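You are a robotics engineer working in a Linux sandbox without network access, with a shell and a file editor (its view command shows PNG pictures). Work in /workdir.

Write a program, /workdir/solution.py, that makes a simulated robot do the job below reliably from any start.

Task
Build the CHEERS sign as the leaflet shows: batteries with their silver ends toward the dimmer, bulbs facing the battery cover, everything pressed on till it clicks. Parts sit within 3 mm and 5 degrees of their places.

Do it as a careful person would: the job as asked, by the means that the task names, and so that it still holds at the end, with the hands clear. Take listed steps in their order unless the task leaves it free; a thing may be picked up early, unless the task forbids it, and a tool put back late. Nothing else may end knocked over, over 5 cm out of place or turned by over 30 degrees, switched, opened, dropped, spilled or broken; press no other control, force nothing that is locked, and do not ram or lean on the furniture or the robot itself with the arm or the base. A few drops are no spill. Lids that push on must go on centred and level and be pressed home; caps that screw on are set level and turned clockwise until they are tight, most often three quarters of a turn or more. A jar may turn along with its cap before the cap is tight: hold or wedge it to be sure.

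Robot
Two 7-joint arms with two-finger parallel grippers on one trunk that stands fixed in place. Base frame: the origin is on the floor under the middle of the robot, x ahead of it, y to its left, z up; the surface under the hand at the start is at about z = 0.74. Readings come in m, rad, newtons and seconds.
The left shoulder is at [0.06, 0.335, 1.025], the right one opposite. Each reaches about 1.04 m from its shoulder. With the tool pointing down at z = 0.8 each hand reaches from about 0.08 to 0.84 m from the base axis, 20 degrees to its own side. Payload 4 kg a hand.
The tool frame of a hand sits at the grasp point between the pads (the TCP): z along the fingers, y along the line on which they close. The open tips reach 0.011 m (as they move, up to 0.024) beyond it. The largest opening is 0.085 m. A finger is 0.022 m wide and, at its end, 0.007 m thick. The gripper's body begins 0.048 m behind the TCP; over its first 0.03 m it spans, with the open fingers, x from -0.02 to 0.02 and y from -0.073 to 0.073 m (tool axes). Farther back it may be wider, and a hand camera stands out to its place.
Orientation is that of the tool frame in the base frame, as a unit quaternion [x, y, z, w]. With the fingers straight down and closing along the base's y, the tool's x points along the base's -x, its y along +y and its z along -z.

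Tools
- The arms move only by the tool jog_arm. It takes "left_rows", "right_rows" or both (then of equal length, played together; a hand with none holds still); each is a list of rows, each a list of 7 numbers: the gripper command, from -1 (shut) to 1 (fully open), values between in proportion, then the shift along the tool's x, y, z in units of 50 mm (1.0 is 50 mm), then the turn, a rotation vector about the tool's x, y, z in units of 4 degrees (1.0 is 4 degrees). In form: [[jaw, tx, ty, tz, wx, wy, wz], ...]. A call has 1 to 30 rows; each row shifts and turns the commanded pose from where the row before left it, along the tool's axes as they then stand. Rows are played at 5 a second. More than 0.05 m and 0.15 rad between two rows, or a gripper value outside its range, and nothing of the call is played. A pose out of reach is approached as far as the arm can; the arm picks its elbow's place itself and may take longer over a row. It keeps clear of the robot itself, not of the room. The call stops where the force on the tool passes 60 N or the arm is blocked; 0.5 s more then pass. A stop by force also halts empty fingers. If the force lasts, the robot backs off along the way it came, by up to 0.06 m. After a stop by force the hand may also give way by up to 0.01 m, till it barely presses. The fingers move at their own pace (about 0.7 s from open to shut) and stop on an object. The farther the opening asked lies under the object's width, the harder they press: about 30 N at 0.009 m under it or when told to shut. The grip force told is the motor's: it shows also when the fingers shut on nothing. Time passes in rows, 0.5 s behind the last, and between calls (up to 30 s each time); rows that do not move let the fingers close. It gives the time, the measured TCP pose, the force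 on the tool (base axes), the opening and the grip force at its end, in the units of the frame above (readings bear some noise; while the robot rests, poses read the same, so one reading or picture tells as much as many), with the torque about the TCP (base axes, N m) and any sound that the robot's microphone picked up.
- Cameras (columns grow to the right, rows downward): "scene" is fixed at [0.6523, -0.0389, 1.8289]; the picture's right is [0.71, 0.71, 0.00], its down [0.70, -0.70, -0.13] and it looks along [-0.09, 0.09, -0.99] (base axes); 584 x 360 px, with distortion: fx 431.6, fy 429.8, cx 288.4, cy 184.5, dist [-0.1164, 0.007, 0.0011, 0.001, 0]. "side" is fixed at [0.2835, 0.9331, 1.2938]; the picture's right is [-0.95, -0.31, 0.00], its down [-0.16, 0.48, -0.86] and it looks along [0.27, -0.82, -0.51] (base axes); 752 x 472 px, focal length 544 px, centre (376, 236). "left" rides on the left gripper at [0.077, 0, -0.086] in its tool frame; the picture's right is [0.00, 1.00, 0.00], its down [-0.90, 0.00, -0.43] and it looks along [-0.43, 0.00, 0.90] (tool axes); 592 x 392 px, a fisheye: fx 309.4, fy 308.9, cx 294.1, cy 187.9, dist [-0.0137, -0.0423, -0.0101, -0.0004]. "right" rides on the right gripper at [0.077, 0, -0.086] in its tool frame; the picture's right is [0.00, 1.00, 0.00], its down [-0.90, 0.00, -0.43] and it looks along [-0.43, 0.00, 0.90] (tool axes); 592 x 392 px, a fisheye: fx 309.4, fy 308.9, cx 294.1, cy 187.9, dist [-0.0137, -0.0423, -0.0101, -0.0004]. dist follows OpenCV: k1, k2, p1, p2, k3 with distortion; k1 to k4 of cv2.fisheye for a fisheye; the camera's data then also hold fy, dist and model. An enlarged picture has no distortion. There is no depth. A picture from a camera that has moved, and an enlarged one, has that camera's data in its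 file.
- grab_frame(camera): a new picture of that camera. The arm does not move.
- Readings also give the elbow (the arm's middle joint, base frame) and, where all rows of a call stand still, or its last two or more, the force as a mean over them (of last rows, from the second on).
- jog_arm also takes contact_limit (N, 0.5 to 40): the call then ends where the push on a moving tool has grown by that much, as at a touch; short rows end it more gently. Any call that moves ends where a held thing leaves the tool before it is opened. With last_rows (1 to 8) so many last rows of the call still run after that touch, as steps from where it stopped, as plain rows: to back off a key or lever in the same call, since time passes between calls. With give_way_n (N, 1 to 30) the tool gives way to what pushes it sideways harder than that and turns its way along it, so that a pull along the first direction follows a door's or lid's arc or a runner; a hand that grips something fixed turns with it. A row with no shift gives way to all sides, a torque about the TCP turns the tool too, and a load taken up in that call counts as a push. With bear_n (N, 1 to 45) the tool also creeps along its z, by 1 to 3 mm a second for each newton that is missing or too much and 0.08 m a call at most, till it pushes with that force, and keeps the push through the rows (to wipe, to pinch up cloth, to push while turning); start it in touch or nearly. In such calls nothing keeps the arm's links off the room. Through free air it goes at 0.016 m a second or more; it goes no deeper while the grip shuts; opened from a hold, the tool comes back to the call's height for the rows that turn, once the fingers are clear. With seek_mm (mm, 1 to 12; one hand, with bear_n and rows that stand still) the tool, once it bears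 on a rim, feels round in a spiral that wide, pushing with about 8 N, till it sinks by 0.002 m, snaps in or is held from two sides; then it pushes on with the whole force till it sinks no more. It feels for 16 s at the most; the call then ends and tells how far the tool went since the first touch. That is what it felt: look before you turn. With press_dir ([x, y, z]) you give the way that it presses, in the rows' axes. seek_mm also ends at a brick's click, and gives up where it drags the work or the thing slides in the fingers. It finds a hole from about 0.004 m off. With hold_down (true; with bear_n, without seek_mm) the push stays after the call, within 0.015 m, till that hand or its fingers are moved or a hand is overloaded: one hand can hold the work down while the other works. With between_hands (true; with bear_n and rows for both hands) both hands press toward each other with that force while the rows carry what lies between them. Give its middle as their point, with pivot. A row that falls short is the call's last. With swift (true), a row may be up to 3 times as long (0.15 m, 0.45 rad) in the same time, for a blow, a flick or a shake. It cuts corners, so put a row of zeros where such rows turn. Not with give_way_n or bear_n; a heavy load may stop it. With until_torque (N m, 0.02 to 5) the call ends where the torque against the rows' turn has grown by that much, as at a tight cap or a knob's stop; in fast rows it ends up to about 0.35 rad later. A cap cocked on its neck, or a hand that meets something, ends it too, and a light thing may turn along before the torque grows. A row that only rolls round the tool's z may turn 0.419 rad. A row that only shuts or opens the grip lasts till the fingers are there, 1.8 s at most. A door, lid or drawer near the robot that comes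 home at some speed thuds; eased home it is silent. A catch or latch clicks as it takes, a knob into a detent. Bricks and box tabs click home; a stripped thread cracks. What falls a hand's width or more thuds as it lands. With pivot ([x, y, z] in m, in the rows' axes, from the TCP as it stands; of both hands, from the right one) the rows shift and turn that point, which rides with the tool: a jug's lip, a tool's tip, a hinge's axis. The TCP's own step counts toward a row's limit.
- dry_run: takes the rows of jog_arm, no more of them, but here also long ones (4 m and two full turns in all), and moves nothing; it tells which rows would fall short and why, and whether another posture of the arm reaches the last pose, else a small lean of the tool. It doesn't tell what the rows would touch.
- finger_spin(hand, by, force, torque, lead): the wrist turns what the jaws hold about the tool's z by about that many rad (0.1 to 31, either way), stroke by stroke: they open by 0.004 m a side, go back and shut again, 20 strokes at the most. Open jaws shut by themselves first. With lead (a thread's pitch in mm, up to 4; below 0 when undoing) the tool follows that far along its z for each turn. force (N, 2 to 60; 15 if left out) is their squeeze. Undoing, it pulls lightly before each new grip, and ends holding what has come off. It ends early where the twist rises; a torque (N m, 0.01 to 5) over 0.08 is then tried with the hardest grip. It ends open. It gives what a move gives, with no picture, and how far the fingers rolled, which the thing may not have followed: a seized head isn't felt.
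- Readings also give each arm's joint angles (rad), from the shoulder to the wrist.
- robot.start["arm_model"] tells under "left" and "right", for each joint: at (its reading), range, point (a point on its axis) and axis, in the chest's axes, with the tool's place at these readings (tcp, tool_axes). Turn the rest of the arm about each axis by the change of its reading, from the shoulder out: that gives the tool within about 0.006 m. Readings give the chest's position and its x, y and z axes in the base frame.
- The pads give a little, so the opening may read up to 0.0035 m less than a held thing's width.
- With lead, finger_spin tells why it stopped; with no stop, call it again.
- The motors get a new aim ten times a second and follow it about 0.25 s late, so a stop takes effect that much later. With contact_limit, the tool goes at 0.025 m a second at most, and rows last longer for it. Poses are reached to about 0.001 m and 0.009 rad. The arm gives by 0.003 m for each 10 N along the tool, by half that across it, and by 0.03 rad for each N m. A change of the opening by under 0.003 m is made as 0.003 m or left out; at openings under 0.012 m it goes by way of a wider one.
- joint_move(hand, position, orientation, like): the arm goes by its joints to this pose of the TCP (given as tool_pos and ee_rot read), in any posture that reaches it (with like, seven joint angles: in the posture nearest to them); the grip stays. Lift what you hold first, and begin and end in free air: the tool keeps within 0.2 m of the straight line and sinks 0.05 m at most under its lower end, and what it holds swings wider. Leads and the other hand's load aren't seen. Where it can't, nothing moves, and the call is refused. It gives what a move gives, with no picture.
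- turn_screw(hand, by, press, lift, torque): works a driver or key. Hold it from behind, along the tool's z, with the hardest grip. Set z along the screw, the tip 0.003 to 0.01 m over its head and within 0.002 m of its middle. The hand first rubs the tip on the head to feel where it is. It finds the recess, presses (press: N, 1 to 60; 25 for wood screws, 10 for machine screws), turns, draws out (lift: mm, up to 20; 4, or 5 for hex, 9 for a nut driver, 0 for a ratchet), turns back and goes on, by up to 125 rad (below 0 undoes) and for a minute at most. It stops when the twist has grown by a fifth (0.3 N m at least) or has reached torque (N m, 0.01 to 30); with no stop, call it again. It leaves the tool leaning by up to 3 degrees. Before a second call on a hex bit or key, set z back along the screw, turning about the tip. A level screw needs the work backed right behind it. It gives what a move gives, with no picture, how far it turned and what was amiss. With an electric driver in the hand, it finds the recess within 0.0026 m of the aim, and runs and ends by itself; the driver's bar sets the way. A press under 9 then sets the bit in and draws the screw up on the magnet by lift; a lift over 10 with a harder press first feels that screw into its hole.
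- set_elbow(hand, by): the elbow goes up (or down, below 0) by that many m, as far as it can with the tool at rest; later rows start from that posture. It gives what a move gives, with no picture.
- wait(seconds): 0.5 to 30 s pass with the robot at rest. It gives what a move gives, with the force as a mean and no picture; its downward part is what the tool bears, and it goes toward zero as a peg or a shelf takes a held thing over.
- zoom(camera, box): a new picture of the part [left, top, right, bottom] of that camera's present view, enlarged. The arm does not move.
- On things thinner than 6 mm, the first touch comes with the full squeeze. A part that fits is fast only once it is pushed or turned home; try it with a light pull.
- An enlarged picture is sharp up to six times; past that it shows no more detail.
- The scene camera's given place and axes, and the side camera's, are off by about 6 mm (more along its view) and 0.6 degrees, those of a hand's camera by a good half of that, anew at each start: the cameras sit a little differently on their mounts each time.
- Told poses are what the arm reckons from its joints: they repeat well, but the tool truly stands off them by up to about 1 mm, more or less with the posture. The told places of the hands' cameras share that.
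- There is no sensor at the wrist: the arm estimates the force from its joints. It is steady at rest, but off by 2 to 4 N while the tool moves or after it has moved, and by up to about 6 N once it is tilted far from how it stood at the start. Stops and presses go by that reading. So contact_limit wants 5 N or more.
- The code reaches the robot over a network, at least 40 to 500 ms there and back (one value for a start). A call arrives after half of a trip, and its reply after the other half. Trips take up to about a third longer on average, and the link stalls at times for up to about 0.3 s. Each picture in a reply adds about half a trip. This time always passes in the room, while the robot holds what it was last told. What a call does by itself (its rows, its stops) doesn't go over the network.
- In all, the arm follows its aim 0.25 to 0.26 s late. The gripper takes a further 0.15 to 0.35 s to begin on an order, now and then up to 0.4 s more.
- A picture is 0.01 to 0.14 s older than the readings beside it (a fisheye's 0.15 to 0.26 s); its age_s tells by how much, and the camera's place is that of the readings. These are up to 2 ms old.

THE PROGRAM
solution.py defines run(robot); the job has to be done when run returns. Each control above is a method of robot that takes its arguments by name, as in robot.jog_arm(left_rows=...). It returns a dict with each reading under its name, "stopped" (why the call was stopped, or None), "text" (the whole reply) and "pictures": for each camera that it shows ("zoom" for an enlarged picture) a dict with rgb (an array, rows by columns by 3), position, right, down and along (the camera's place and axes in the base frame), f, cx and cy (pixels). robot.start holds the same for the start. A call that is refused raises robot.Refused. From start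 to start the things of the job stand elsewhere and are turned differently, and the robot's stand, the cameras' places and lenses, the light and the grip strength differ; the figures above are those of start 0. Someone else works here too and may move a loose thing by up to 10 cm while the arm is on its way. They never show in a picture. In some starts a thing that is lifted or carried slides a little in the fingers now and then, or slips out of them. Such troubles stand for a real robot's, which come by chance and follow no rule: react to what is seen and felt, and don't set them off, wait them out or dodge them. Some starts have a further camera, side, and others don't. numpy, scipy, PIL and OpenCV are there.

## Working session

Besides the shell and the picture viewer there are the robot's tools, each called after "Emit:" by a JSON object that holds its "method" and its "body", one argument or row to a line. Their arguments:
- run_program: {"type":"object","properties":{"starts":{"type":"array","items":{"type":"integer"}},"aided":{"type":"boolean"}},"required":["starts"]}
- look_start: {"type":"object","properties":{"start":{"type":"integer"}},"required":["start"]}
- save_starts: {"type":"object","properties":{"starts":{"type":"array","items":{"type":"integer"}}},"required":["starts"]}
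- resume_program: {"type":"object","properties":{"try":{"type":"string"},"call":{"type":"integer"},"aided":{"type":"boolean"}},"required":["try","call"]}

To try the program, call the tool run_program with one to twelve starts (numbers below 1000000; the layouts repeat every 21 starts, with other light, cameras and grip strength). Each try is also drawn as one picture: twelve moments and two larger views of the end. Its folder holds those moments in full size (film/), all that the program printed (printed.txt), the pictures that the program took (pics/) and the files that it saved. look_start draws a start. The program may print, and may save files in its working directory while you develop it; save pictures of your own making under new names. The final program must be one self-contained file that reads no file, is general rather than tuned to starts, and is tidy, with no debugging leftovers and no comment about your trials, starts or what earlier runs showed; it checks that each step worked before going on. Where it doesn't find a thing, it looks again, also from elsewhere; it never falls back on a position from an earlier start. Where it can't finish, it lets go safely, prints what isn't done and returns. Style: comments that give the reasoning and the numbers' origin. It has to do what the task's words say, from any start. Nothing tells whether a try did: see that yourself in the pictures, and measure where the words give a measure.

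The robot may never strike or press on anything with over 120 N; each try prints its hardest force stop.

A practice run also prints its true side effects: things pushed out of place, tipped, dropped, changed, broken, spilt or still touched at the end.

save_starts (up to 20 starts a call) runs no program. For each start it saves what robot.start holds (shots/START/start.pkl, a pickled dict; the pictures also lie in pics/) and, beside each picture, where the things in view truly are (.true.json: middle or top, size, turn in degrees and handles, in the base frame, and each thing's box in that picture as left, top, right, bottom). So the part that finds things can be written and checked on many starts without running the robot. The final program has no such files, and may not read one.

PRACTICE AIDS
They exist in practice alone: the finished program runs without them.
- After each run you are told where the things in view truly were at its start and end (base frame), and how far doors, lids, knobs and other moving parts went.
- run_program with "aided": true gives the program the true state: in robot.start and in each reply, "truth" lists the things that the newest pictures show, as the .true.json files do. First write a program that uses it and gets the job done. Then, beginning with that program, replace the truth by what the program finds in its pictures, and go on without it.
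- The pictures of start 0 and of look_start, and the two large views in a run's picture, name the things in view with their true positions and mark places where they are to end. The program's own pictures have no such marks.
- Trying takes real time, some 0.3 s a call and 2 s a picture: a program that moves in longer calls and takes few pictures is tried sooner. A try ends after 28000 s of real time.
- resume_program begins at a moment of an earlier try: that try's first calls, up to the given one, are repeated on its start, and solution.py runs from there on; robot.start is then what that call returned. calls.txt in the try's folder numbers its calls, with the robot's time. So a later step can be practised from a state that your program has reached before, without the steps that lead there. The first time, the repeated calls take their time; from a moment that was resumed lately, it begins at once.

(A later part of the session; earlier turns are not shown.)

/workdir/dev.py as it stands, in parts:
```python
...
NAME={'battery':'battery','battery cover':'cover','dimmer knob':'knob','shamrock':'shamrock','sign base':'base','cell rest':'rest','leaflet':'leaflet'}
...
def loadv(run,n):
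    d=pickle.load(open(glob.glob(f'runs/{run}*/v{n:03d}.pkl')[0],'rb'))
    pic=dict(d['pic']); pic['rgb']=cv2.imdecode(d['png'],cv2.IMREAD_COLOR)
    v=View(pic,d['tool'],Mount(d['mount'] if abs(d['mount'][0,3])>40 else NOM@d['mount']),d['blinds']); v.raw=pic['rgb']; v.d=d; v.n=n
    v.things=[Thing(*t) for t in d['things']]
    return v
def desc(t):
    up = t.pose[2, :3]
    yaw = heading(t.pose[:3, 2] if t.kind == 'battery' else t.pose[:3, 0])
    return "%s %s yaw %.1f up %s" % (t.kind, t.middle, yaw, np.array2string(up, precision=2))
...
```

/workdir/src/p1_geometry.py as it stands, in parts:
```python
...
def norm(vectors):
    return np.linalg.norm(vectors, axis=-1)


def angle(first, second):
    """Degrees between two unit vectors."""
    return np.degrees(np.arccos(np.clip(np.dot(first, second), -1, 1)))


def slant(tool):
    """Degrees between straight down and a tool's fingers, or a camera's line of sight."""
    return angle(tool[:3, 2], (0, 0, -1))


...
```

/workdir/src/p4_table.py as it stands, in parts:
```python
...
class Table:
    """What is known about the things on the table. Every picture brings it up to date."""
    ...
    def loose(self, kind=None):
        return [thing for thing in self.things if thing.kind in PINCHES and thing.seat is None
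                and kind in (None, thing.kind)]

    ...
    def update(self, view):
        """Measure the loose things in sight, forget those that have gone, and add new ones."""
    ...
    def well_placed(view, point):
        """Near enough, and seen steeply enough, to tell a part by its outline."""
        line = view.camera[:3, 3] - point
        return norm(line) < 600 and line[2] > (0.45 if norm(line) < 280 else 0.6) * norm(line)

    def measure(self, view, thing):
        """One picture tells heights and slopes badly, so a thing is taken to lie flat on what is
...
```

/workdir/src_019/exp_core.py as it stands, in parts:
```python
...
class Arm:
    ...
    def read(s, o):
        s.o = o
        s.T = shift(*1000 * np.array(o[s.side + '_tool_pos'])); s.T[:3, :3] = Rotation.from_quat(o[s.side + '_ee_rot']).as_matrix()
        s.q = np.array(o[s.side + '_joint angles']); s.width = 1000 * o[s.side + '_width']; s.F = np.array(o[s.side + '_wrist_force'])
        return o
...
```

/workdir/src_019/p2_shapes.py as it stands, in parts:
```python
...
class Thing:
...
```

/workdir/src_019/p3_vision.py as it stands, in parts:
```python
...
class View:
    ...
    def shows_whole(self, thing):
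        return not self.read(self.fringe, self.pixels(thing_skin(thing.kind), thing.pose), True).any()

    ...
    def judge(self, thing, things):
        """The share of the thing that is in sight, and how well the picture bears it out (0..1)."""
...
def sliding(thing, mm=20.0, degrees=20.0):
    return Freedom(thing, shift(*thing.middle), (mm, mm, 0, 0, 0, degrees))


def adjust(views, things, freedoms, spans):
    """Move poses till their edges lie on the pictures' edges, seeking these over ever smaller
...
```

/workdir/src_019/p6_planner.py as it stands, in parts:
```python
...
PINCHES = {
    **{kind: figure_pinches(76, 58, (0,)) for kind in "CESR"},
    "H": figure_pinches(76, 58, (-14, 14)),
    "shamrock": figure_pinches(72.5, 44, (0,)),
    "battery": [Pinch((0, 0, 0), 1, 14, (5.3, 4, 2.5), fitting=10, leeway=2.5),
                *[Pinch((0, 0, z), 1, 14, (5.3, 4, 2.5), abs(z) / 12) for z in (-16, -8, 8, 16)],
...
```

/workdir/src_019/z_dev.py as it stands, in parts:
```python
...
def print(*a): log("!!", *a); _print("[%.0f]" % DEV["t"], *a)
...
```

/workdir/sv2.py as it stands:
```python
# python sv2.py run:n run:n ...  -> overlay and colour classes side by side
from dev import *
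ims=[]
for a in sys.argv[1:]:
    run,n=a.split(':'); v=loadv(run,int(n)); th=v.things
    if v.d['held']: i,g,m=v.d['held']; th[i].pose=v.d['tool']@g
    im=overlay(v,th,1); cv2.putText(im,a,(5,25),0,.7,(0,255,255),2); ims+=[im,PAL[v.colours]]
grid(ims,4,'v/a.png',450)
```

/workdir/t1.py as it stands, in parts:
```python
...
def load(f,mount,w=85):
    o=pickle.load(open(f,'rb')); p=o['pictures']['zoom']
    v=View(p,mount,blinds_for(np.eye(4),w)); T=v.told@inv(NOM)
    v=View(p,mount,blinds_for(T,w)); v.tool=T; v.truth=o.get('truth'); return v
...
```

```bash
cd /workdir && python lg.py 019_start22 380 560 all | cut -c1-190 | head -60; python lg.py 019_start23 590 760 all | cut -c1-190
```

```text
== runs/019_start22
[ 393.5] lower h 0.1 True err [-0.7 -0.5] [ 0. 0.2 -0. ]
[ 397.2] PUT shamrock [404.9 60.3 776.2] yaw -150.0 std
[ 406.4] ~ joint_move {} stopped (right hand): the held thing left the tool; the commanded pose is now the measured one
[ 408.1] !! Setback: the shamrock has slipped out of the fingers
[ 408.1] SEARCH shamrock 2
[ 419.6] v38 + new shamrock [453.3 9.3 750.7] yaw -120.3 up [ 0. -1. -0.03] 1.00 0.99
[ 419.6] search -> True
[ 419.6] TAKE left shamrock [453.3 9.3 750.7] yaw -120.3 up [ 0. -1. -0.03] pinch 1 slant 0 lean 0 open 61
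[ 433.8] lower h 1.4 True err [-0.1 -0.1] [ 0. -0.4 -0.1]
[ 437.3] PUT shamrock [405.3 180.3 750.7] yaw -150.0 up [ 0. -1. -0.03]
[ 442.0] v40 grip [-0.2 -0.1 14.7] d [-0.2 -0.1 -0.1] [ 0.1 -0.3 -0.1] 0.80 0.84 w 46.7
[ 450.3] ~ jog_arm {'contact_limit': 6} stopped in row 10 (left hand): touch
[ 450.3] lower h 4.1 False err [-0.2 -0.7] [-0. 0. 0.2]
[ 453.3] TAKE left shamrock [405.3 180.3 750.7] yaw -150.0 up [ 0. -1. -0.03] pinch 1 slant 33 lean 0 open 61
[ 458.3] EXAMINE shamrock [405.3 179.3 750.7] from v42
[ 479.9] TAKE left shamrock [405.1 179.5 750.7] yaw -149.6 up [ 0. -1. -0.03] pinch 1 slant 33 lean 0 open 61
[ 485.9] EXAMINE shamrock [405.5 179.2 750.7] from v46
[ 507.4] v48 base True [-0.5 0.8 0. 0. 0. 0.2] 0.16 0.68
[ 507.4] TAKE left shamrock [405.4 179.3 750.7] yaw -149.6 up [ 0. -1. -0.03] pinch 1 slant 33 lean 0 open 61
[ 513.4] EXAMINE shamrock [405.5 179.1 750.7] from v50
[ 535.1] v52 base True [-0.6 0.6 0. 0. 0. 0. ] 0.15 0.67
[ 535.1] TAKE left shamrock [405.4 179.6 750.7] yaw -149.6 up [ 0. -1. -0.03] pinch 1 slant 33 lean 0 open 61
[ 541.1] EXAMINE shamrock [405.5 179.5 750.7] from v54
== runs/019_start23
[ 591.6] TAKE left C [375.6 269.5 778. ] yaw 150.0 std pinch 0 slant 8 lean 0 open 32
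[ 614.7] lower h -0.1 False err [ 0.4 -0.3] [ 0. -0.1 0.2]
[ 617.7] FIT C
[ 624.8] v59 base True [-0.3 -3.8 0. 0. 0. -0.9] 0.32 0.98
[ 624.8] v59 grip [ 3.9 0.6 26.9] d [ 4.4 0.6 12.8] [-0. 0. -0.] 0.46 0.97 w 17.7
[ 630.1] ~ jog_arm {'contact_limit': 6} stopped in row 5 (left hand): touch
[ 630.1] lower h 21.2 False err [ 0.5 -1.2] [-0.1 -0.1 0.1]
[ 631.1] v60 grip [ 3.9 0.6 26.9] d [-0. -0. 0.] [ 0. 0. -0.1] 0.43 0.97 w 17.7
[ 634.0] ~ jog_arm {'contact_limit': 6} stopped in row 4 (left hand): touch
[ 634.0] lower h 39.5 False err [ 0.9 -1.1] [ 0.1 -0.2 -0.4]
[ 635.9] v61 grip [ 3.9 0.5 26.9] d [-0. -0. 0.] [-0. 0. -0.1] 0.42 0.97 w 17.7
[ 641.6] ~ jog_arm {'contact_limit': 6} stopped in row 7 (left hand): touch
[ 642.8] ~ jog_arm {'contact_limit': 6} stopped in row 3 (left hand): touch
[ 642.8] lower h 14.8 False err [0.7 0.1] [ 0. 0.2 -0.1]
[ 650.0] ~ jog_arm {'bear_n': 25, 'seek_mm': 4} the left tool went since the first touch: [0.0026, 0.0026, -0.0085] / stopped in row 10 (left hand): it sank and bears aga
[ 650.0] press 25 {'seek_mm': 4} False [3.2 3.1 6.2]
[ 652.6] press 30 {} False [3.7 1.3 5.5]
[ 654.9] v62 grip [ 3.1 0.3 26.9] d [-0.8 -0.3 0. ] [-0. 0. -0.1] 0.36 0.96 w 17.7
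[ 657.6] ~ jog_arm {'contact_limit': 6} stopped in row 3 (left hand): touch
[ 657.6] lower h 5.6 False err [1.2 3.4] [-0. 0.1 0.2]
[ 674.6] ~ jog_arm {'bear_n': 25, 'seek_mm': 5} the left tool went since the first touch: [-0.0021, -0.0015, -0.0006]
[ 674.6] press 25 {'seek_mm': 5} False [-0.6 2.5 5.5]
[ 677.2] press 35 {} False [-0.3 2.1 4.9]
[ 678.4] !! Setback: the C does not click home
[ 680.2] PUT C [375.5 269.9 778. ] yaw 150.0 std
[ 688.1] v63 grip [ 5.3 0.4 26.9] d [ 2.2 0.1 -0. ] [ 0. 0. -0.] 0.66 0.89 w 17.7 UNTRUSTED
[ 696.5] ~ jog_arm {'contact_limit': 6} stopped in row 10 (left hand): touch
[ 697.6] ~ jog_arm {'contact_limit': 6} stopped in row 3 (left hand): touch
[ 697.6] lower h 8.2 False err [0.4 0.2] [-0. 0. -0.1]
[ 700.6] IDENTIFY C [375.5 269.9 778. ] yaw 150.0 std
[ 704.5] v64 base True [ 0. 0. 0. 0. 0. -0.] 0.13 0.38
[ 704.5] TAKE left C [375.5 269.9 778. ] yaw 150.0 std pinch 0 slant 0 lean 0 open 32
[ 710.3] v65 * moved C [382.6 266.4 778. ] yaw 149.6 std [ 7.1 -3.5 0. ]
[ 720.9] lower h 0.0 False err [-0.4 -0.3] [0. 0.1 0.1]
[ 723.9] FIT C
[ 731.5] v66 base True [-2.9 -3.4 0. 0. 0. 1.1] 0.27 0.97
[ 731.5] v66 grip [ 6.7 0.2 17.6] d [6.5 0.2 3.4] [0.2 0. 0. ] 0.47 0.98 w 16.9
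[ 738.8] lower h -0.0 False err [-0.5 0.1] [0. 0.4 0. ]
[ 739.8] v67 grip [ 6.8 0.2 17.6] d [ 0. 0.1 -0. ] [0.2 0. 0. ] 0.38 0.97 w 16.9
[ 743.5] lower h -0.9 False err [-0. -0.7] [-0.2 -0. 0. ]
[ 746.1] ~ jog_arm {'bear_n': 25} heard: snap
[ 746.1] press 25 {} True [ 0.5 -1.2 -3.3]
[ 751.2] confirmed C after 1
[ 751.2] truth c letter [0.577, 0.288, 0.804] -89.0 0 mine [576.8 288.3 804. ] 0
[ 751.2] TAKE left H [480.6 490.9 750.6] yaw 21.3 down pinch 1 slant 33 lean 0 open 61
```

```bash
cd /workdir && export OMP_NUM_THREADS=1 && python sv2.py 019_start22:41 019_start22:42 019_start22:43 019_start22:44 && cp v/a.png v/b.png && python sv2.py 019_start23:58 019_start23:59 019_start23:61 019_start23:62 019_start23:65 019_start23:66
```

```text
(no output)
```

View /workdir/v/b.png

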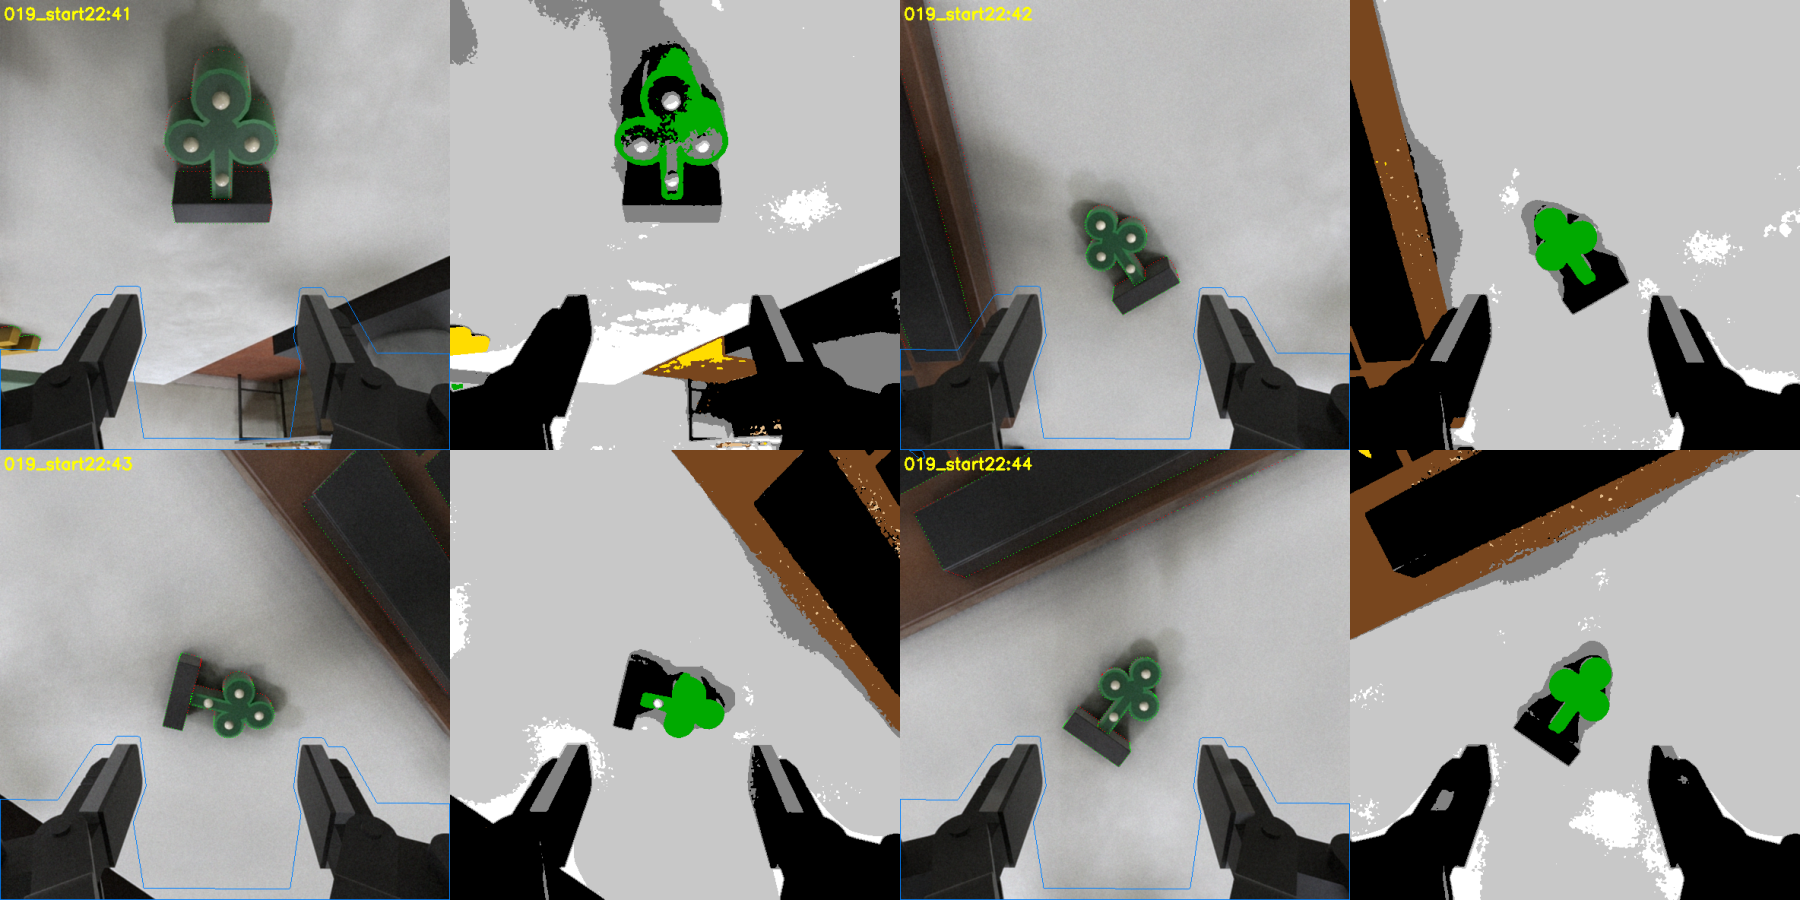

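View /workdir/v/a.png

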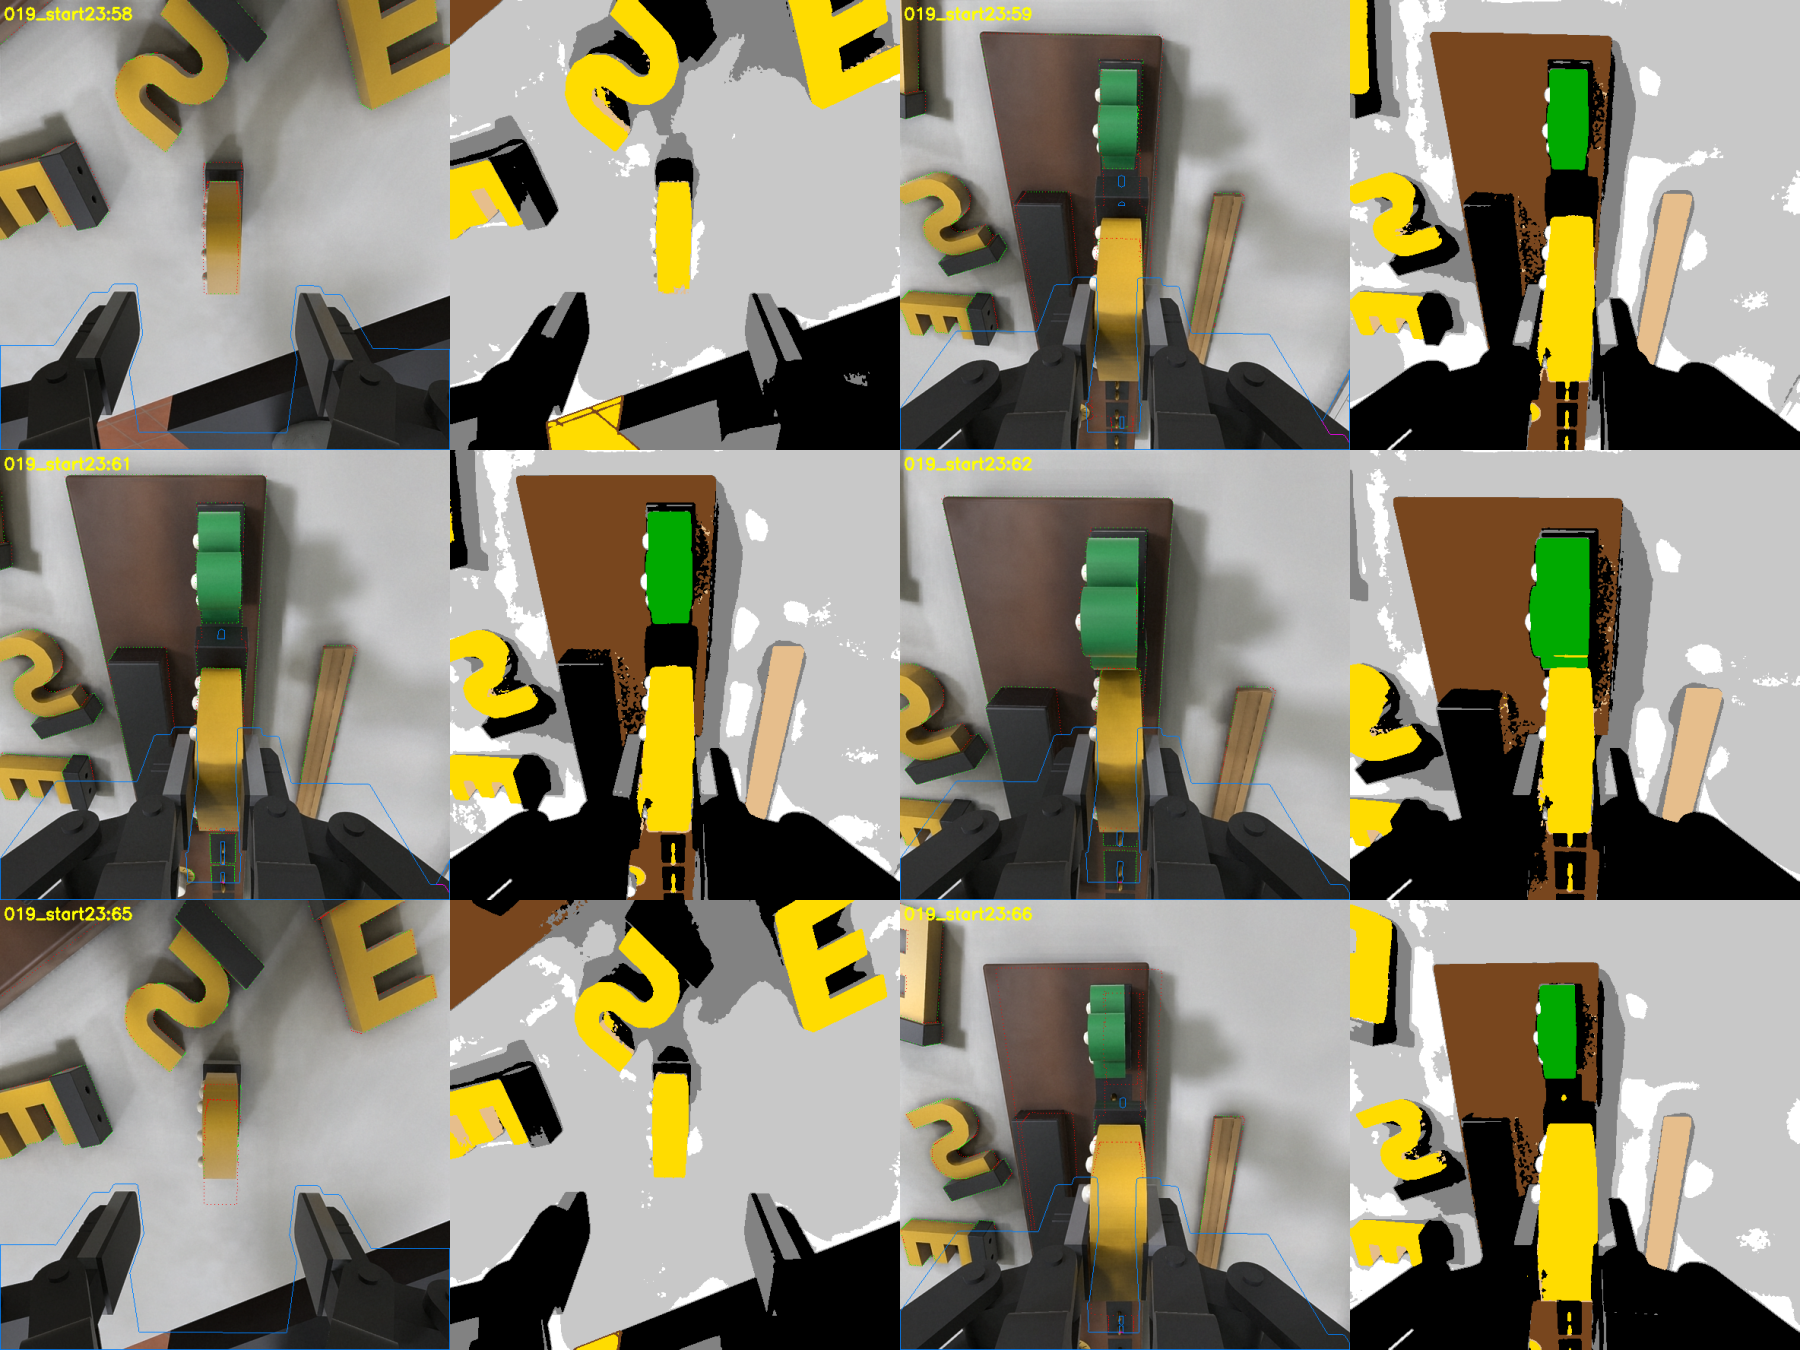

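```bash
cd /workdir && export OMP_NUM_THREADS=1 && cat tg.py; python - <<'E'
exec(open('dev.py').read())
for n in range(55,68):
    d=pickle.load(open(f'runs/019_start23/v{n:03d}.pkl','rb')); T=d['truth']; T=T['things'] if isinstance(T,dict) else T
    k=[x for x in T if x['name']=='c letter']; b=[x for x in T if x['name']=='sign base']
    th=[Thing(*t) for t in d['things']]
    c=[t for t in th if t.kind=='C'][0]
    if d['held']: c.pose=d['tool']@d['held'][1]
    print(n,d['side'],k and (k[0]['centre'],k[0]['yaw'],k[0]['tilt']),'mine before',c.middle,'tool',d['tool'][:3,3],'slant %.0f'%slant(d['tool']), b and b[0]['centre'])
E
```

```text
# in-hand estimates against the truth
from dev import *
import types
def truth_of(v,t):
    T=v.d['truth']; T=T['things'] if isinstance(T,dict) else T
    T=[x for x in T if (NAME.get(x['name']) or x['name'][0].upper())==t.kind]
    return min(T,key=lambda x:norm(np.array(x['centre'])*1000-t.middle)) if T else None
if __name__=='__main__':
  for run in sys.argv[1:]:
    N=len(glob.glob(f'runs/{run}/v*.pkl'))
    for n in range(17,N+1):
        d=pickle.load(open(f'runs/{run}/v{n:03d}.pkl','rb'))
        if not d['held'] or not d['truth']: continue
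        i,g,m=d['held']; kind=d['things'][i][0]
        if kind not in FIGURES or abs(m[2]-50)>1: continue
        v=loadv(run,n); th=v.things; t=th[i]; t.pose=v.tool@g; p0=t.pose; m0=t.middle
        job=types.SimpleNamespace(held=types.SimpleNamespace(thing=t,grip=g,trusted=True,pinch=PINCHES[kind][0],arm=types.SimpleNamespace(pose=v.tool,width=v.d['width'])),table=types.SimpleNamespace(things=th))
        Job.measure_grip(job,v)
        c=truth_of(v,t)
        if not c: continue
        C=np.array(c['centre'])*1000
        print(run[-7:],n,kind[:2],'true tilt',c['tilt'],'yaw',c['yaw'],'| before tilt %.1f err'%angle(p0[:3,2],(0,0,1)),(m0-C).round(1),'| after tilt %.1f yaw %.1f err'%(angle(t.pose[:3,2],(0,0,1)),heading(t.pose[:3,0])),(t.middle-C).round(1),'%.2f %.2f'%v.judge(t,th),job.held.trusted)
55 right ([0.405, 0.068, 0.815], -180.0, 92) mine before [405.91  69.39 815.78] tool [405.9  44.  830.2] slant 0 [0.555, 0.15, 0.762]
56 left ([0.406, 0.069, 0.751], -180.0, 92) mine before [405.63  69.49 750.64] tool [405.5  54.2 831.4] slant 33 [0.555, 0.15, 0.762]
57 left ([0.377, 0.272, 0.842], 150.0, 4) mine before [375.59 269.61 842.85] tool [367.8 256.1 827.1] slant 59 [0.555, 0.15, 0.762]
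58 left ([0.375, 0.268, 0.778], 150.0, 0) mine before [375.63 269.49 778.  ] tool [377.8 269.4 868.7] slant 8 [0.555, 0.15, 0.762]
59 left ([0.584, 0.288, 0.866], -89.0, 19) mine before [584.44 285.51 878.7 ] tool [583.7 288.  904.6] slant 8 [0.555, 0.15, 0.762]
60 left ([0.583, 0.284, 0.844], -90.0, 19) mine before [582.98 283.93 843.19] tool [581.6 284.  882.4] slant 8 [0.555, 0.15, 0.762]
61 left ([0.582, 0.284, 0.848], -91.0, 19) mine before [582.74 284.18 847.69] tool [581.4 284.1 886.9] slant 8 [0.555, 0.15, 0.762]
62 left ([0.584, 0.289, 0.811], -91.0, 22) mine before [584.6  289.55 809.67] tool [584.4 286.8 848.8] slant 4 [0.555, 0.15, 0.762]
63 left ([0.377, 0.269, 0.844], 150.0, 23) mine before [375.32 269.8  842.9 ] tool [376.5 270.3 882. ] slant 8 [0.552, 0.153, 0.762]
64 left ([0.389, 0.263, 0.778], 150.0, 0) mine before [375.47 269.86 778.  ] tool [340.3 208.5 867.4] slant 30 [0.552, 0.153, 0.762]
65 left ([0.389, 0.263, 0.778], 150.0, 0) mine before [375.47 269.86 778.  ] tool [376.  270.6 869.4] slant 0 [0.552, 0.153, 0.762]
66 left ([0.582, 0.292, 0.879], -90.0, 1) mine before [582.06 284.89 878.8 ] tool [581.4 284.8 905. ] slant 0 [0.552, 0.153, 0.762]
67 left ([0.576, 0.289, 0.826], -89.0, 1) mine before [576.2  288.34 822.68] tool [575.6 281.6 852.3] slant 0 [0.552, 0.153, 0.762]
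```

```bash
cd /workdir && export OMP_NUM_THREADS=1 && cat > tg3.py <<'E'
from dev import *
import os
rows=[]
for d_ in sorted(sum((glob.glob(f'runs/{r}_*') for r in sys.argv[1:]),[])):
    run=os.path.basename(d_); prev=None
    for f in sorted(glob.glob(d_+'/v*.pkl'))[10:130]:
        d=pickle.load(open(f,'rb')); n=int(f[-7:-4])
        if not d['held'] or not d['truth']: prev=None; continue
        i,g,m=d['held']; kind=d['things'][i][0]; t=Thing(kind,d['tool']@g)
        T=d['truth']; T=T['things'] if isinstance(T,dict) else T
        T=[x for x in T if (NAME.get(x['name']) or x['name'][0].upper())==kind]
        if not T or prev==i: continue
        prev=i
        c=min(T,key=lambda x:norm(np.array(x['centre'])*1000-t.middle)); e=np.array(c['centre'])*1000-t.middle
        if norm(e)>70: continue
        tilt=angle(t.pose[:3,2],(0,0,1)) if kind!='battery' else abs(90-angle(t.pose[:3,2],(0,0,1)))
        fit=np.allclose(m,PINCHES[kind][0].middle)
        rows.append((kind,fit))
        if norm(e)>4.5 or abs(c['tilt']-tilt)>6: print(run,n,kind,'FIT' if fit else m,'slant %.0f'%slant(d['tool']),'e',e.round(0),'tilt true %d mine %.0f'%(c['tilt'],tilt),'w %.1f'%d['width'])
print(len(rows),sum(f for k,f in rows))
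E
python tg3.py 016 017 018 019
```

```text
016_start10 30 cover FIT slant 0 e [-1.  0. -1.] tilt true 16 mine 0 w 34.1
016_start11 25 battery FIT slant 8 e [ 1. -3.  0.] tilt true 28 mine 0 w 13.9
016_start11 28 battery FIT slant 8 e [ 1. -2.  1.] tilt true 22 mine 0 w 13.9
016_start7 29 battery FIT slant 0 e [ 0. -2. -1.] tilt true 82 mine 0 w 13.9
016_start7 33 cover FIT slant 0 e [-1.  1.  0.] tilt true 16 mine 0 w 34.1
016_start8 28 battery FIT slant 0 e [ 0. -0. -0.] tilt true 87 mine 0 w 14.0
016_start8 59 C FIT slant 0 e [  0.   2. -17.] tilt true 21 mine 0 w 17.6
016_start9 28 battery FIT slant 0 e [ 0. -2. -0.] tilt true 78 mine 0 w 13.7
016_start9 86 E FIT slant 0 e [ 1. -0. -7.] tilt true 0 mine 0 w 17.5
017_start13 22 battery FIT slant 8 e [-1. -0.  0.] tilt true 8 mine 0 w 14.0
017_start13 26 battery FIT slant 16 e [-1.  0.  1.] tilt true 7 mine 0 w 14.0
017_start13 28 battery FIT slant 0 e [-1. -1. -0.] tilt true 42 mine 0 w 13.5
017_start13 50 C FIT slant 58 e [-10.  19. -27.] tilt true 6 mine 0 w 17.7
017_start14 18 battery FIT slant 0 e [-0. -2. -0.] tilt true 136 mine 0 w 13.4
017_start14 29 battery (0, 0, 16) slant 16 e [ 0. -0. -1.] tilt true 108 mine 0 w 14.1
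017_start14 31 battery FIT slant 0 e [-0. -1. -1.] tilt true 106 mine 0 w 13.4
017_start14 68 E FIT slant 0 e [ 0.  1. -5.] tilt true 1 mine 0 w 17.6
017_start14 96 S FIT slant 0 e [-0.  1. -5.] tilt true 0 mine 0 w 17.6
017_start15 48 C FIT slant 0 e [  0.   2. -16.] tilt true 20 mine 0 w 17.7
017_start16 58 C FIT slant 0 e [ -0.   4. -17.] tilt true 23 mine 0 w 17.5
017_start16 72 H (0, 0, 13) slant 59 e [  1.  22. -22.] tilt true 50 mine 0 w 47.2
018_start12 21 battery FIT slant 0 e [-0. -1. -0.] tilt true 109 mine 0 w 13.9
018_start17 96 shamrock FIT slant 0 e [  0.   1. -11.] tilt true 0 mine 0 w 17.6
018_start18 28 battery FIT slant 0 e [-0. -2. -1.] tilt true 76 mine 0 w 13.5
018_start19 28 battery FIT slant 0 e [ 1. -1.  0.] tilt true 45 mine 0 w 13.6
018_start3 18 battery FIT slant 8 e [ 1. -1. -1.] tilt true 15 mine 0 w 13.6
018_start3 24 battery (0, 0, 16) slant 8 e [ 0.  1. -0.] tilt true 79 mine 0 w 13.9
018_start3 26 battery FIT slant 0 e [-0. -2.  0.] tilt true 73 mine 0 w 13.6
018_start3 32 battery FIT slant 0 e [-0. -1. -0.] tilt true 17 mine 0 w 13.6
019_start23 33 battery FIT slant 0 e [-0. -1.  1.] tilt true 7 mine 0 w 14.0
019_start23 59 C FIT slant 8 e [ -0.   2. -13.] tilt true 19 mine 0 w 17.7
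019_start23 66 C FIT slant 0 e [-0.  7.  0.] tilt true 1 mine 0 w 16.9
019_start25 21 battery FIT slant 0 e [ 0. -1. -0.] tilt true 16 mine 0 w 13.6
019_start25 29 battery (0, 0, -8) slant 0 e [-1. -0. -0.] tilt true 76 mine 0 w 13.6
019_start25 31 battery FIT slant 0 e [-0. -1.  0.] tilt true 77 mine 0 w 13.6
019_start25 45 shamrock FIT slant 0 e [ 0. -1. -5.] tilt true 0 mine 0 w 17.7
019_start26 22 battery FIT slant 8 e [-0. -0. -2.] tilt true 11 mine 0 w 13.9
019_start26 47 shamrock FIT slant 0 e [ -1.  -0. -11.] tilt true 0 mine 0 w 17.7
019_start26 69 E FIT slant 0 e [-0. -0. -5.] tilt true 3 mine 0 w 17.7
019_start26 98 S FIT slant 0 e [  3.   0. -17.] tilt true 45 mine 91 w 17.7
019_start26 118 shamrock FIT slant 8 e [  0.   2. -10.] tilt true 1 mine 0 w 17.7
019_start29 47 battery FIT slant 0 e [ 0. -2. -4.] tilt true 15 mine 0 w 13.7
019_start30 28 battery FIT slant 0 e [ 1. -1.  0.] tilt true 8 mine 0 w 14.0
019_start30 38 battery FIT slant 0 e [ 0. -2.  0.] tilt true 76 mine 0 w 13.7
019_start30 78 E (0, 0, 13) slant 59 e [-2.  3. -1.] tilt true 7 mine 0 w 46.8
019_start30 80 E FIT slant 0 e [ 0.  0. -7.] tilt true 4 mine 0 w 17.5
019_start34 24 battery FIT slant 0 e [-0. -2. -0.] tilt true 44 mine 0 w 13.7
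019_start35 36 battery (0, 0, 8) slant 0 e [ 1.  1. -0.] tilt true 134 mine 0 w 13.5
019_start35 38 battery FIT slant 0 e [ 1. -1. -0.] tilt true 136 mine 0 w 13.5
019_start35 44 battery FIT slant 8 e [-0. -0. -1.] tilt true 78 mine 0 w 13.5
713 393
```

```bash
cd /workdir && export OMP_NUM_THREADS=1 && python sv2.py 019_start23:64 && python - <<'E'
exec(open('dev.py').read())
v=loadv('019_start23',64); tb=Table(['C','H','E','E','R','S','shamrock']); tb.things=v.things; tb.base=next(t for t in tb.things if t.kind=='base')
c=tb.loose('C')[0]; print(desc(c),v.judge(c,tb.things),tb.well_placed(v,c.middle),v.shows_whole(c))
p=c.pose; tb.measure(v,c); print(desc(c),c.match,c.sided); c.pose=p; c.match=1
tb.update(v); print([(desc(t),t.match,t.sided) for t in tb.loose('C')],tb.puzzles)
E
```

```text
C [375.47 269.86 778.  ] yaw 150.0 up [0. 0. 1.] (np.float64(0.8823529411764706), np.float64(0.3318181818181818)) True False
C [381.53 266.75 778.  ] yaw 149.7 up [0. 0. 1.] 0.4563583815028902 0.8251129783813523
[('C [375.47 269.86 778.  ] yaw 150.0 up [0. 0. 1.]', 1, np.float64(1.6502259567627047))] []
```

View /workdir/v/a.png

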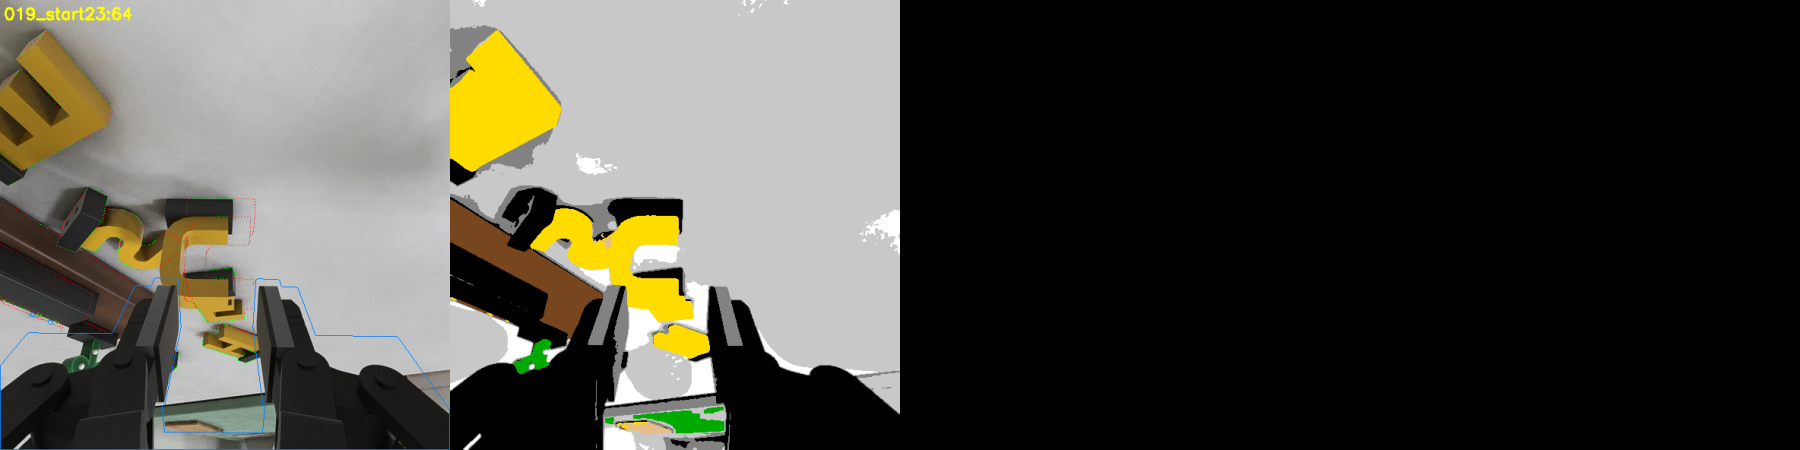

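```bash
cd /workdir && export OMP_NUM_THREADS=1 && python - <<'E'
exec(open('dev.py').read())
for n in (64,65):
  v=loadv('019_start23',n); th=v.things; c=[t for t in th if t.kind=='C'][0]; p=c.pose
  for spans in ((6,3,1.5,1),(6,6,6,3,1.5,1),(16,10,6,3,1.5,1),(16,12,8,5,3,1.5,1)):
    c.pose=p; miss=adjust([v],th,[sliding(c)],spans); print(n,spans,desc(c),'%.2f'%miss,np.round(v.judge(c,th),2))
E
python lg.py 019_start26 1370 1620 all | cut -c1-170 | grep -v touch$; python lg.py 019_start25 140 260 all | cut -c1-170 | grep -v touch$
```

```text
64 (6, 3, 1.5, 1) C [381.53 266.75 778.  ] yaw 149.7 up [0. 0. 1.] 1.51 [0.88 0.46]
64 (6, 6, 6, 3, 1.5, 1) C [388.76 262.57 778.  ] yaw 149.7 up [0. 0. 1.] 0.32 [0.75 0.97]
64 (16, 10, 6, 3, 1.5, 1) C [388.76 262.57 778.  ] yaw 149.7 up [0. 0. 1.] 0.33 [0.75 0.97]
64 (16, 12, 8, 5, 3, 1.5, 1) C [388.76 262.57 778.  ] yaw 149.7 up [0. 0. 1.] 0.33 [0.75 0.97]
65 (6, 3, 1.5, 1) C [382.56 266.4  778.  ] yaw 149.6 up [0. 0. 1.] 1.30 [1.   0.76]
65 (6, 6, 6, 3, 1.5, 1) C [387.06 263.7  778.  ] yaw 149.8 up [0. 0. 1.] 1.04 [1.   0.91]
65 (16, 10, 6, 3, 1.5, 1) C [388.93 262.62 778.  ] yaw 149.9 up [0. 0. 1.] 0.74 [1.   0.95]
65 (16, 12, 8, 5, 3, 1.5, 1) C [388.93 262.62 778.  ] yaw 149.9 up [0. 0. 1.] 0.73 [1.   0.95]
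== runs/019_start26
[1375.1] lower h 0.2 True err [0. 0.1] [ 0. 0.1 -0.3]
[1379.3] PUT S [505.8 140.8 750.6] yaw -30.0 down
[1380.6] ~ joint_move {} stopped (left hand): the held thing left the tool; the commanded pose is now the measured one
[1382.4] !! Setback: the S has slipped out of the fingers
[1382.4] SEARCH S 2
[1390.1] v89 + new S [764.9 508.5 750.6] yaw 42.0 down 1.00 0.91
[1390.1] search -> True
[1390.1] TAKE left S [764.9 508.5 750.6] yaw 42.0 down pinch 1 slant 16 lean 0 open 61
[1408.7] lower h -0.6 False err [-0. -0.6] [-0.3 0. 0. ]
[1412.7] PUT S [475.8 100.8 750.6] yaw -30.0 down
[1420.8] v91 grip [ 1.2 0.1 17.2] d [1.4 0.1 0. ] [-0. 0. 0.] 0.86 0.90 w 46.8
[1431.0] lower h 9.3 False err [0.5 0. ] [-0.2 -0.3 -0.3]
[1431.0] !! Setback: the S met something above the table
[1432.2] PUT S [505.8 20.8 750.6] yaw -30.0 down
[1435.8] v92 grip [ 0.6 0.2 17.2] d [-0.5 0. -0. ] [ 0. -0.1 -0. ] 0.86 0.92 w 46.8 UNTRUSTED
[1445.5] lower h 5.0 False err [1. 0.2] [-0.5 0.2 -0.2]
[1448.9] TAKE left S [505.8 20.8 750.6] yaw -30.0 down pinch 1 slant 33 lean 0 open 61
[1466.8] lower h -1.1 False err [-0.4 -1.7] [ 0. -0. 0.1]
[1470.8] PUT S [505.8 -19.2 778. ] yaw 0.0 std
[1482.2] v94 grip [-1.9 0.2 18.6] d [0.1 0.2 0.8] [-0. -0.2 -0. ] 0.82 0.98 w 46.8
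[1492.0] lower h 4.1 False err [ 0.4 -0.6] [-0. 0.1 -0.1]
[1495.9] TAKE right S [505.8 -19.2 778. ] yaw 0.0 std pinch 0 slant 16 lean 0 open 32
[1520.4] lower h -0.2 False err [-0.1 -0.1] [-0. -0.2 -0.4]
[1524.3] ~ jog_arm {} stopped in row 6 (right hand): the held thing left the tool; the commanded pose is now the measured one
[1526.2] !! Setback: the S has slipped out of the fingers
[1526.2] SEARCH S 2
[1530.8] v96 + new S [563.8 -22.6 763.1] yaw -173.1 up [-1. 0. -0.02] 0.93 0.92
[1530.8] search -> True
[1530.8] TAKE right S [563.8 -22.6 763.1] yaw -173.1 up [-1. 0. -0.02] pinch 0 slant 0 lean 0 open 32
[1548.1] lower h -0.2 False err [-0.4 0.4] [-0.2 -0.1 -0.1]
[1551.5] PUT S [507.6 -21.1 763.1] yaw 180.0 up [-1. 0. -0.02]
[1554.8] v98 grip [-0.9 0.4 13.9] d [-1.2 0.4 -0. ] [0. 0. 0.] 0.33 0.60 w 17.7 UNTRUSTED
[1561.9] lower h 41.5 False err [0.2 0.3] [-0.2 -0.1 0.1]
[1565.3] TAKE right S [507.6 -21.1 763.1] yaw 180.0 up [-1. 0. -0.02] pinch 0 slant 33 lean 6 open 32
[1579.1] v99 - lost S [507.6 -21.1 763.1] yaw 180.0 up [-1. 0. -0.02]
[1579.1] !! Setback: the S is not where it was
[1579.1] SEARCH S 2
[1590.1] v100 + new S [561.5 -20.3 763.1] yaw -179.6 up [-1. 0. -0.02] 0.94 0.94
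[1590.1] search -> True
[1590.1] TAKE right S [561.5 -20.3 763.1] yaw -179.6 up [-1. 0. -0.02] pinch 0 slant 0 lean 0 open 32
[1606.7] lower h -0.5 False err [-0.5 -1.2] [ 0.1 -0.1 -0.4]
[1610.1] PUT S [507.5 -21.3 763.1] yaw 180.0 up [-1. 0. -0.02]
[1613.4] v102 grip [ 0.3 0.5 13.6] d [-0.2 0.5 -0. ] [-0.1 0. 0.3] 0.33 0.94 w 17.7
== runs/019_start25
[ 140.5] v15 * moved battery [506.3 104.9 747. ] yaw 145.0  [-3.2 0.6 0. ]
[ 140.5] v15 + new shamrock [ 667.9 -269. 750.7] yaw 33.8 down 1.00 0.96
[ 144.7] v16 + new E [ 748.6 -161.3 750.6] yaw 54.9 down 1.00 0.89
[ 144.7] TAKE left battery [506.3 104.9 747. ] yaw 145.0  pinch 0 slant 0 lean 0 open 28
[ 163.7] lower h 0.8 False err [ 0.5 -0.3] [ 0. -0.4 0.1]
[ 166.7] FIT battery
[ 173.9] v18 grip [ 2.6 -0. 19.8] d [ 3.2 -0. -0. ] [ 0. -0. -0.] 0.40 0.97 w 14.0
[ 173.9] !! Setback: the battery has slid too far in the fingers
[ 173.9] PUT battery [456.2 270.4 747. ] yaw 150.0 
[ 183.0] v19 grip [ 2.5 0.1 19.8] d [-0.1 0.1 0. ] [-0. 0. -0.] 0.48 0.91 w 14.0
[ 191.2] lower h 3.0 False err [ 0.6 -0.4] [ 0.2 -0.2 0.1]
[ 194.2] TAKE left battery [456.2 270.4 747. ] yaw 150.0  pinch 0 slant 0 lean 0 open 28
[ 206.9] lower h 0.3 False err [0. 0.3] [ 0.1 -0. -0.2]
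[ 210.1] FIT battery
[ 218.1] v21 grip [-0.7 -0. 19.3] d [-0.8 -0. -0. ] [ 0. -0. -0.] 0.36 0.96 w 13.6
[ 224.2] lower h -0.1 False err [0.3 0.4] [ 0.1 -0.1 0.4]
[ 225.3] v22 grip [-0.7 -0. 19.3] d [ 0. -0. -0.] [ 0. -0. -0.] 0.36 0.97 w 13.6
[ 229.4] lower h 4.4 False err [-0.1 -0.2] [ 0. -0.1 -0.2]
[ 232.0] ~ jog_arm {'bear_n': 25} heard: snap
[ 232.0] press 25 {} True [-0.2 -0.2 -1.4]
[ 236.9] confirmed battery after 1
[ 236.9] truth battery [0.581, 0.251, 0.777] -90.0 14 mine [581.3 251.8 777. ] 90
[ 236.9] TAKE left battery [640.5 419.7 747. ] yaw 103.4  pinch 0 slant 0 lean 0 open 28
[ 250.9] lower h -0.8 True err [ 0. -0.5] [-0.1 0.1 0.3]
[ 254.1] FIT battery
```

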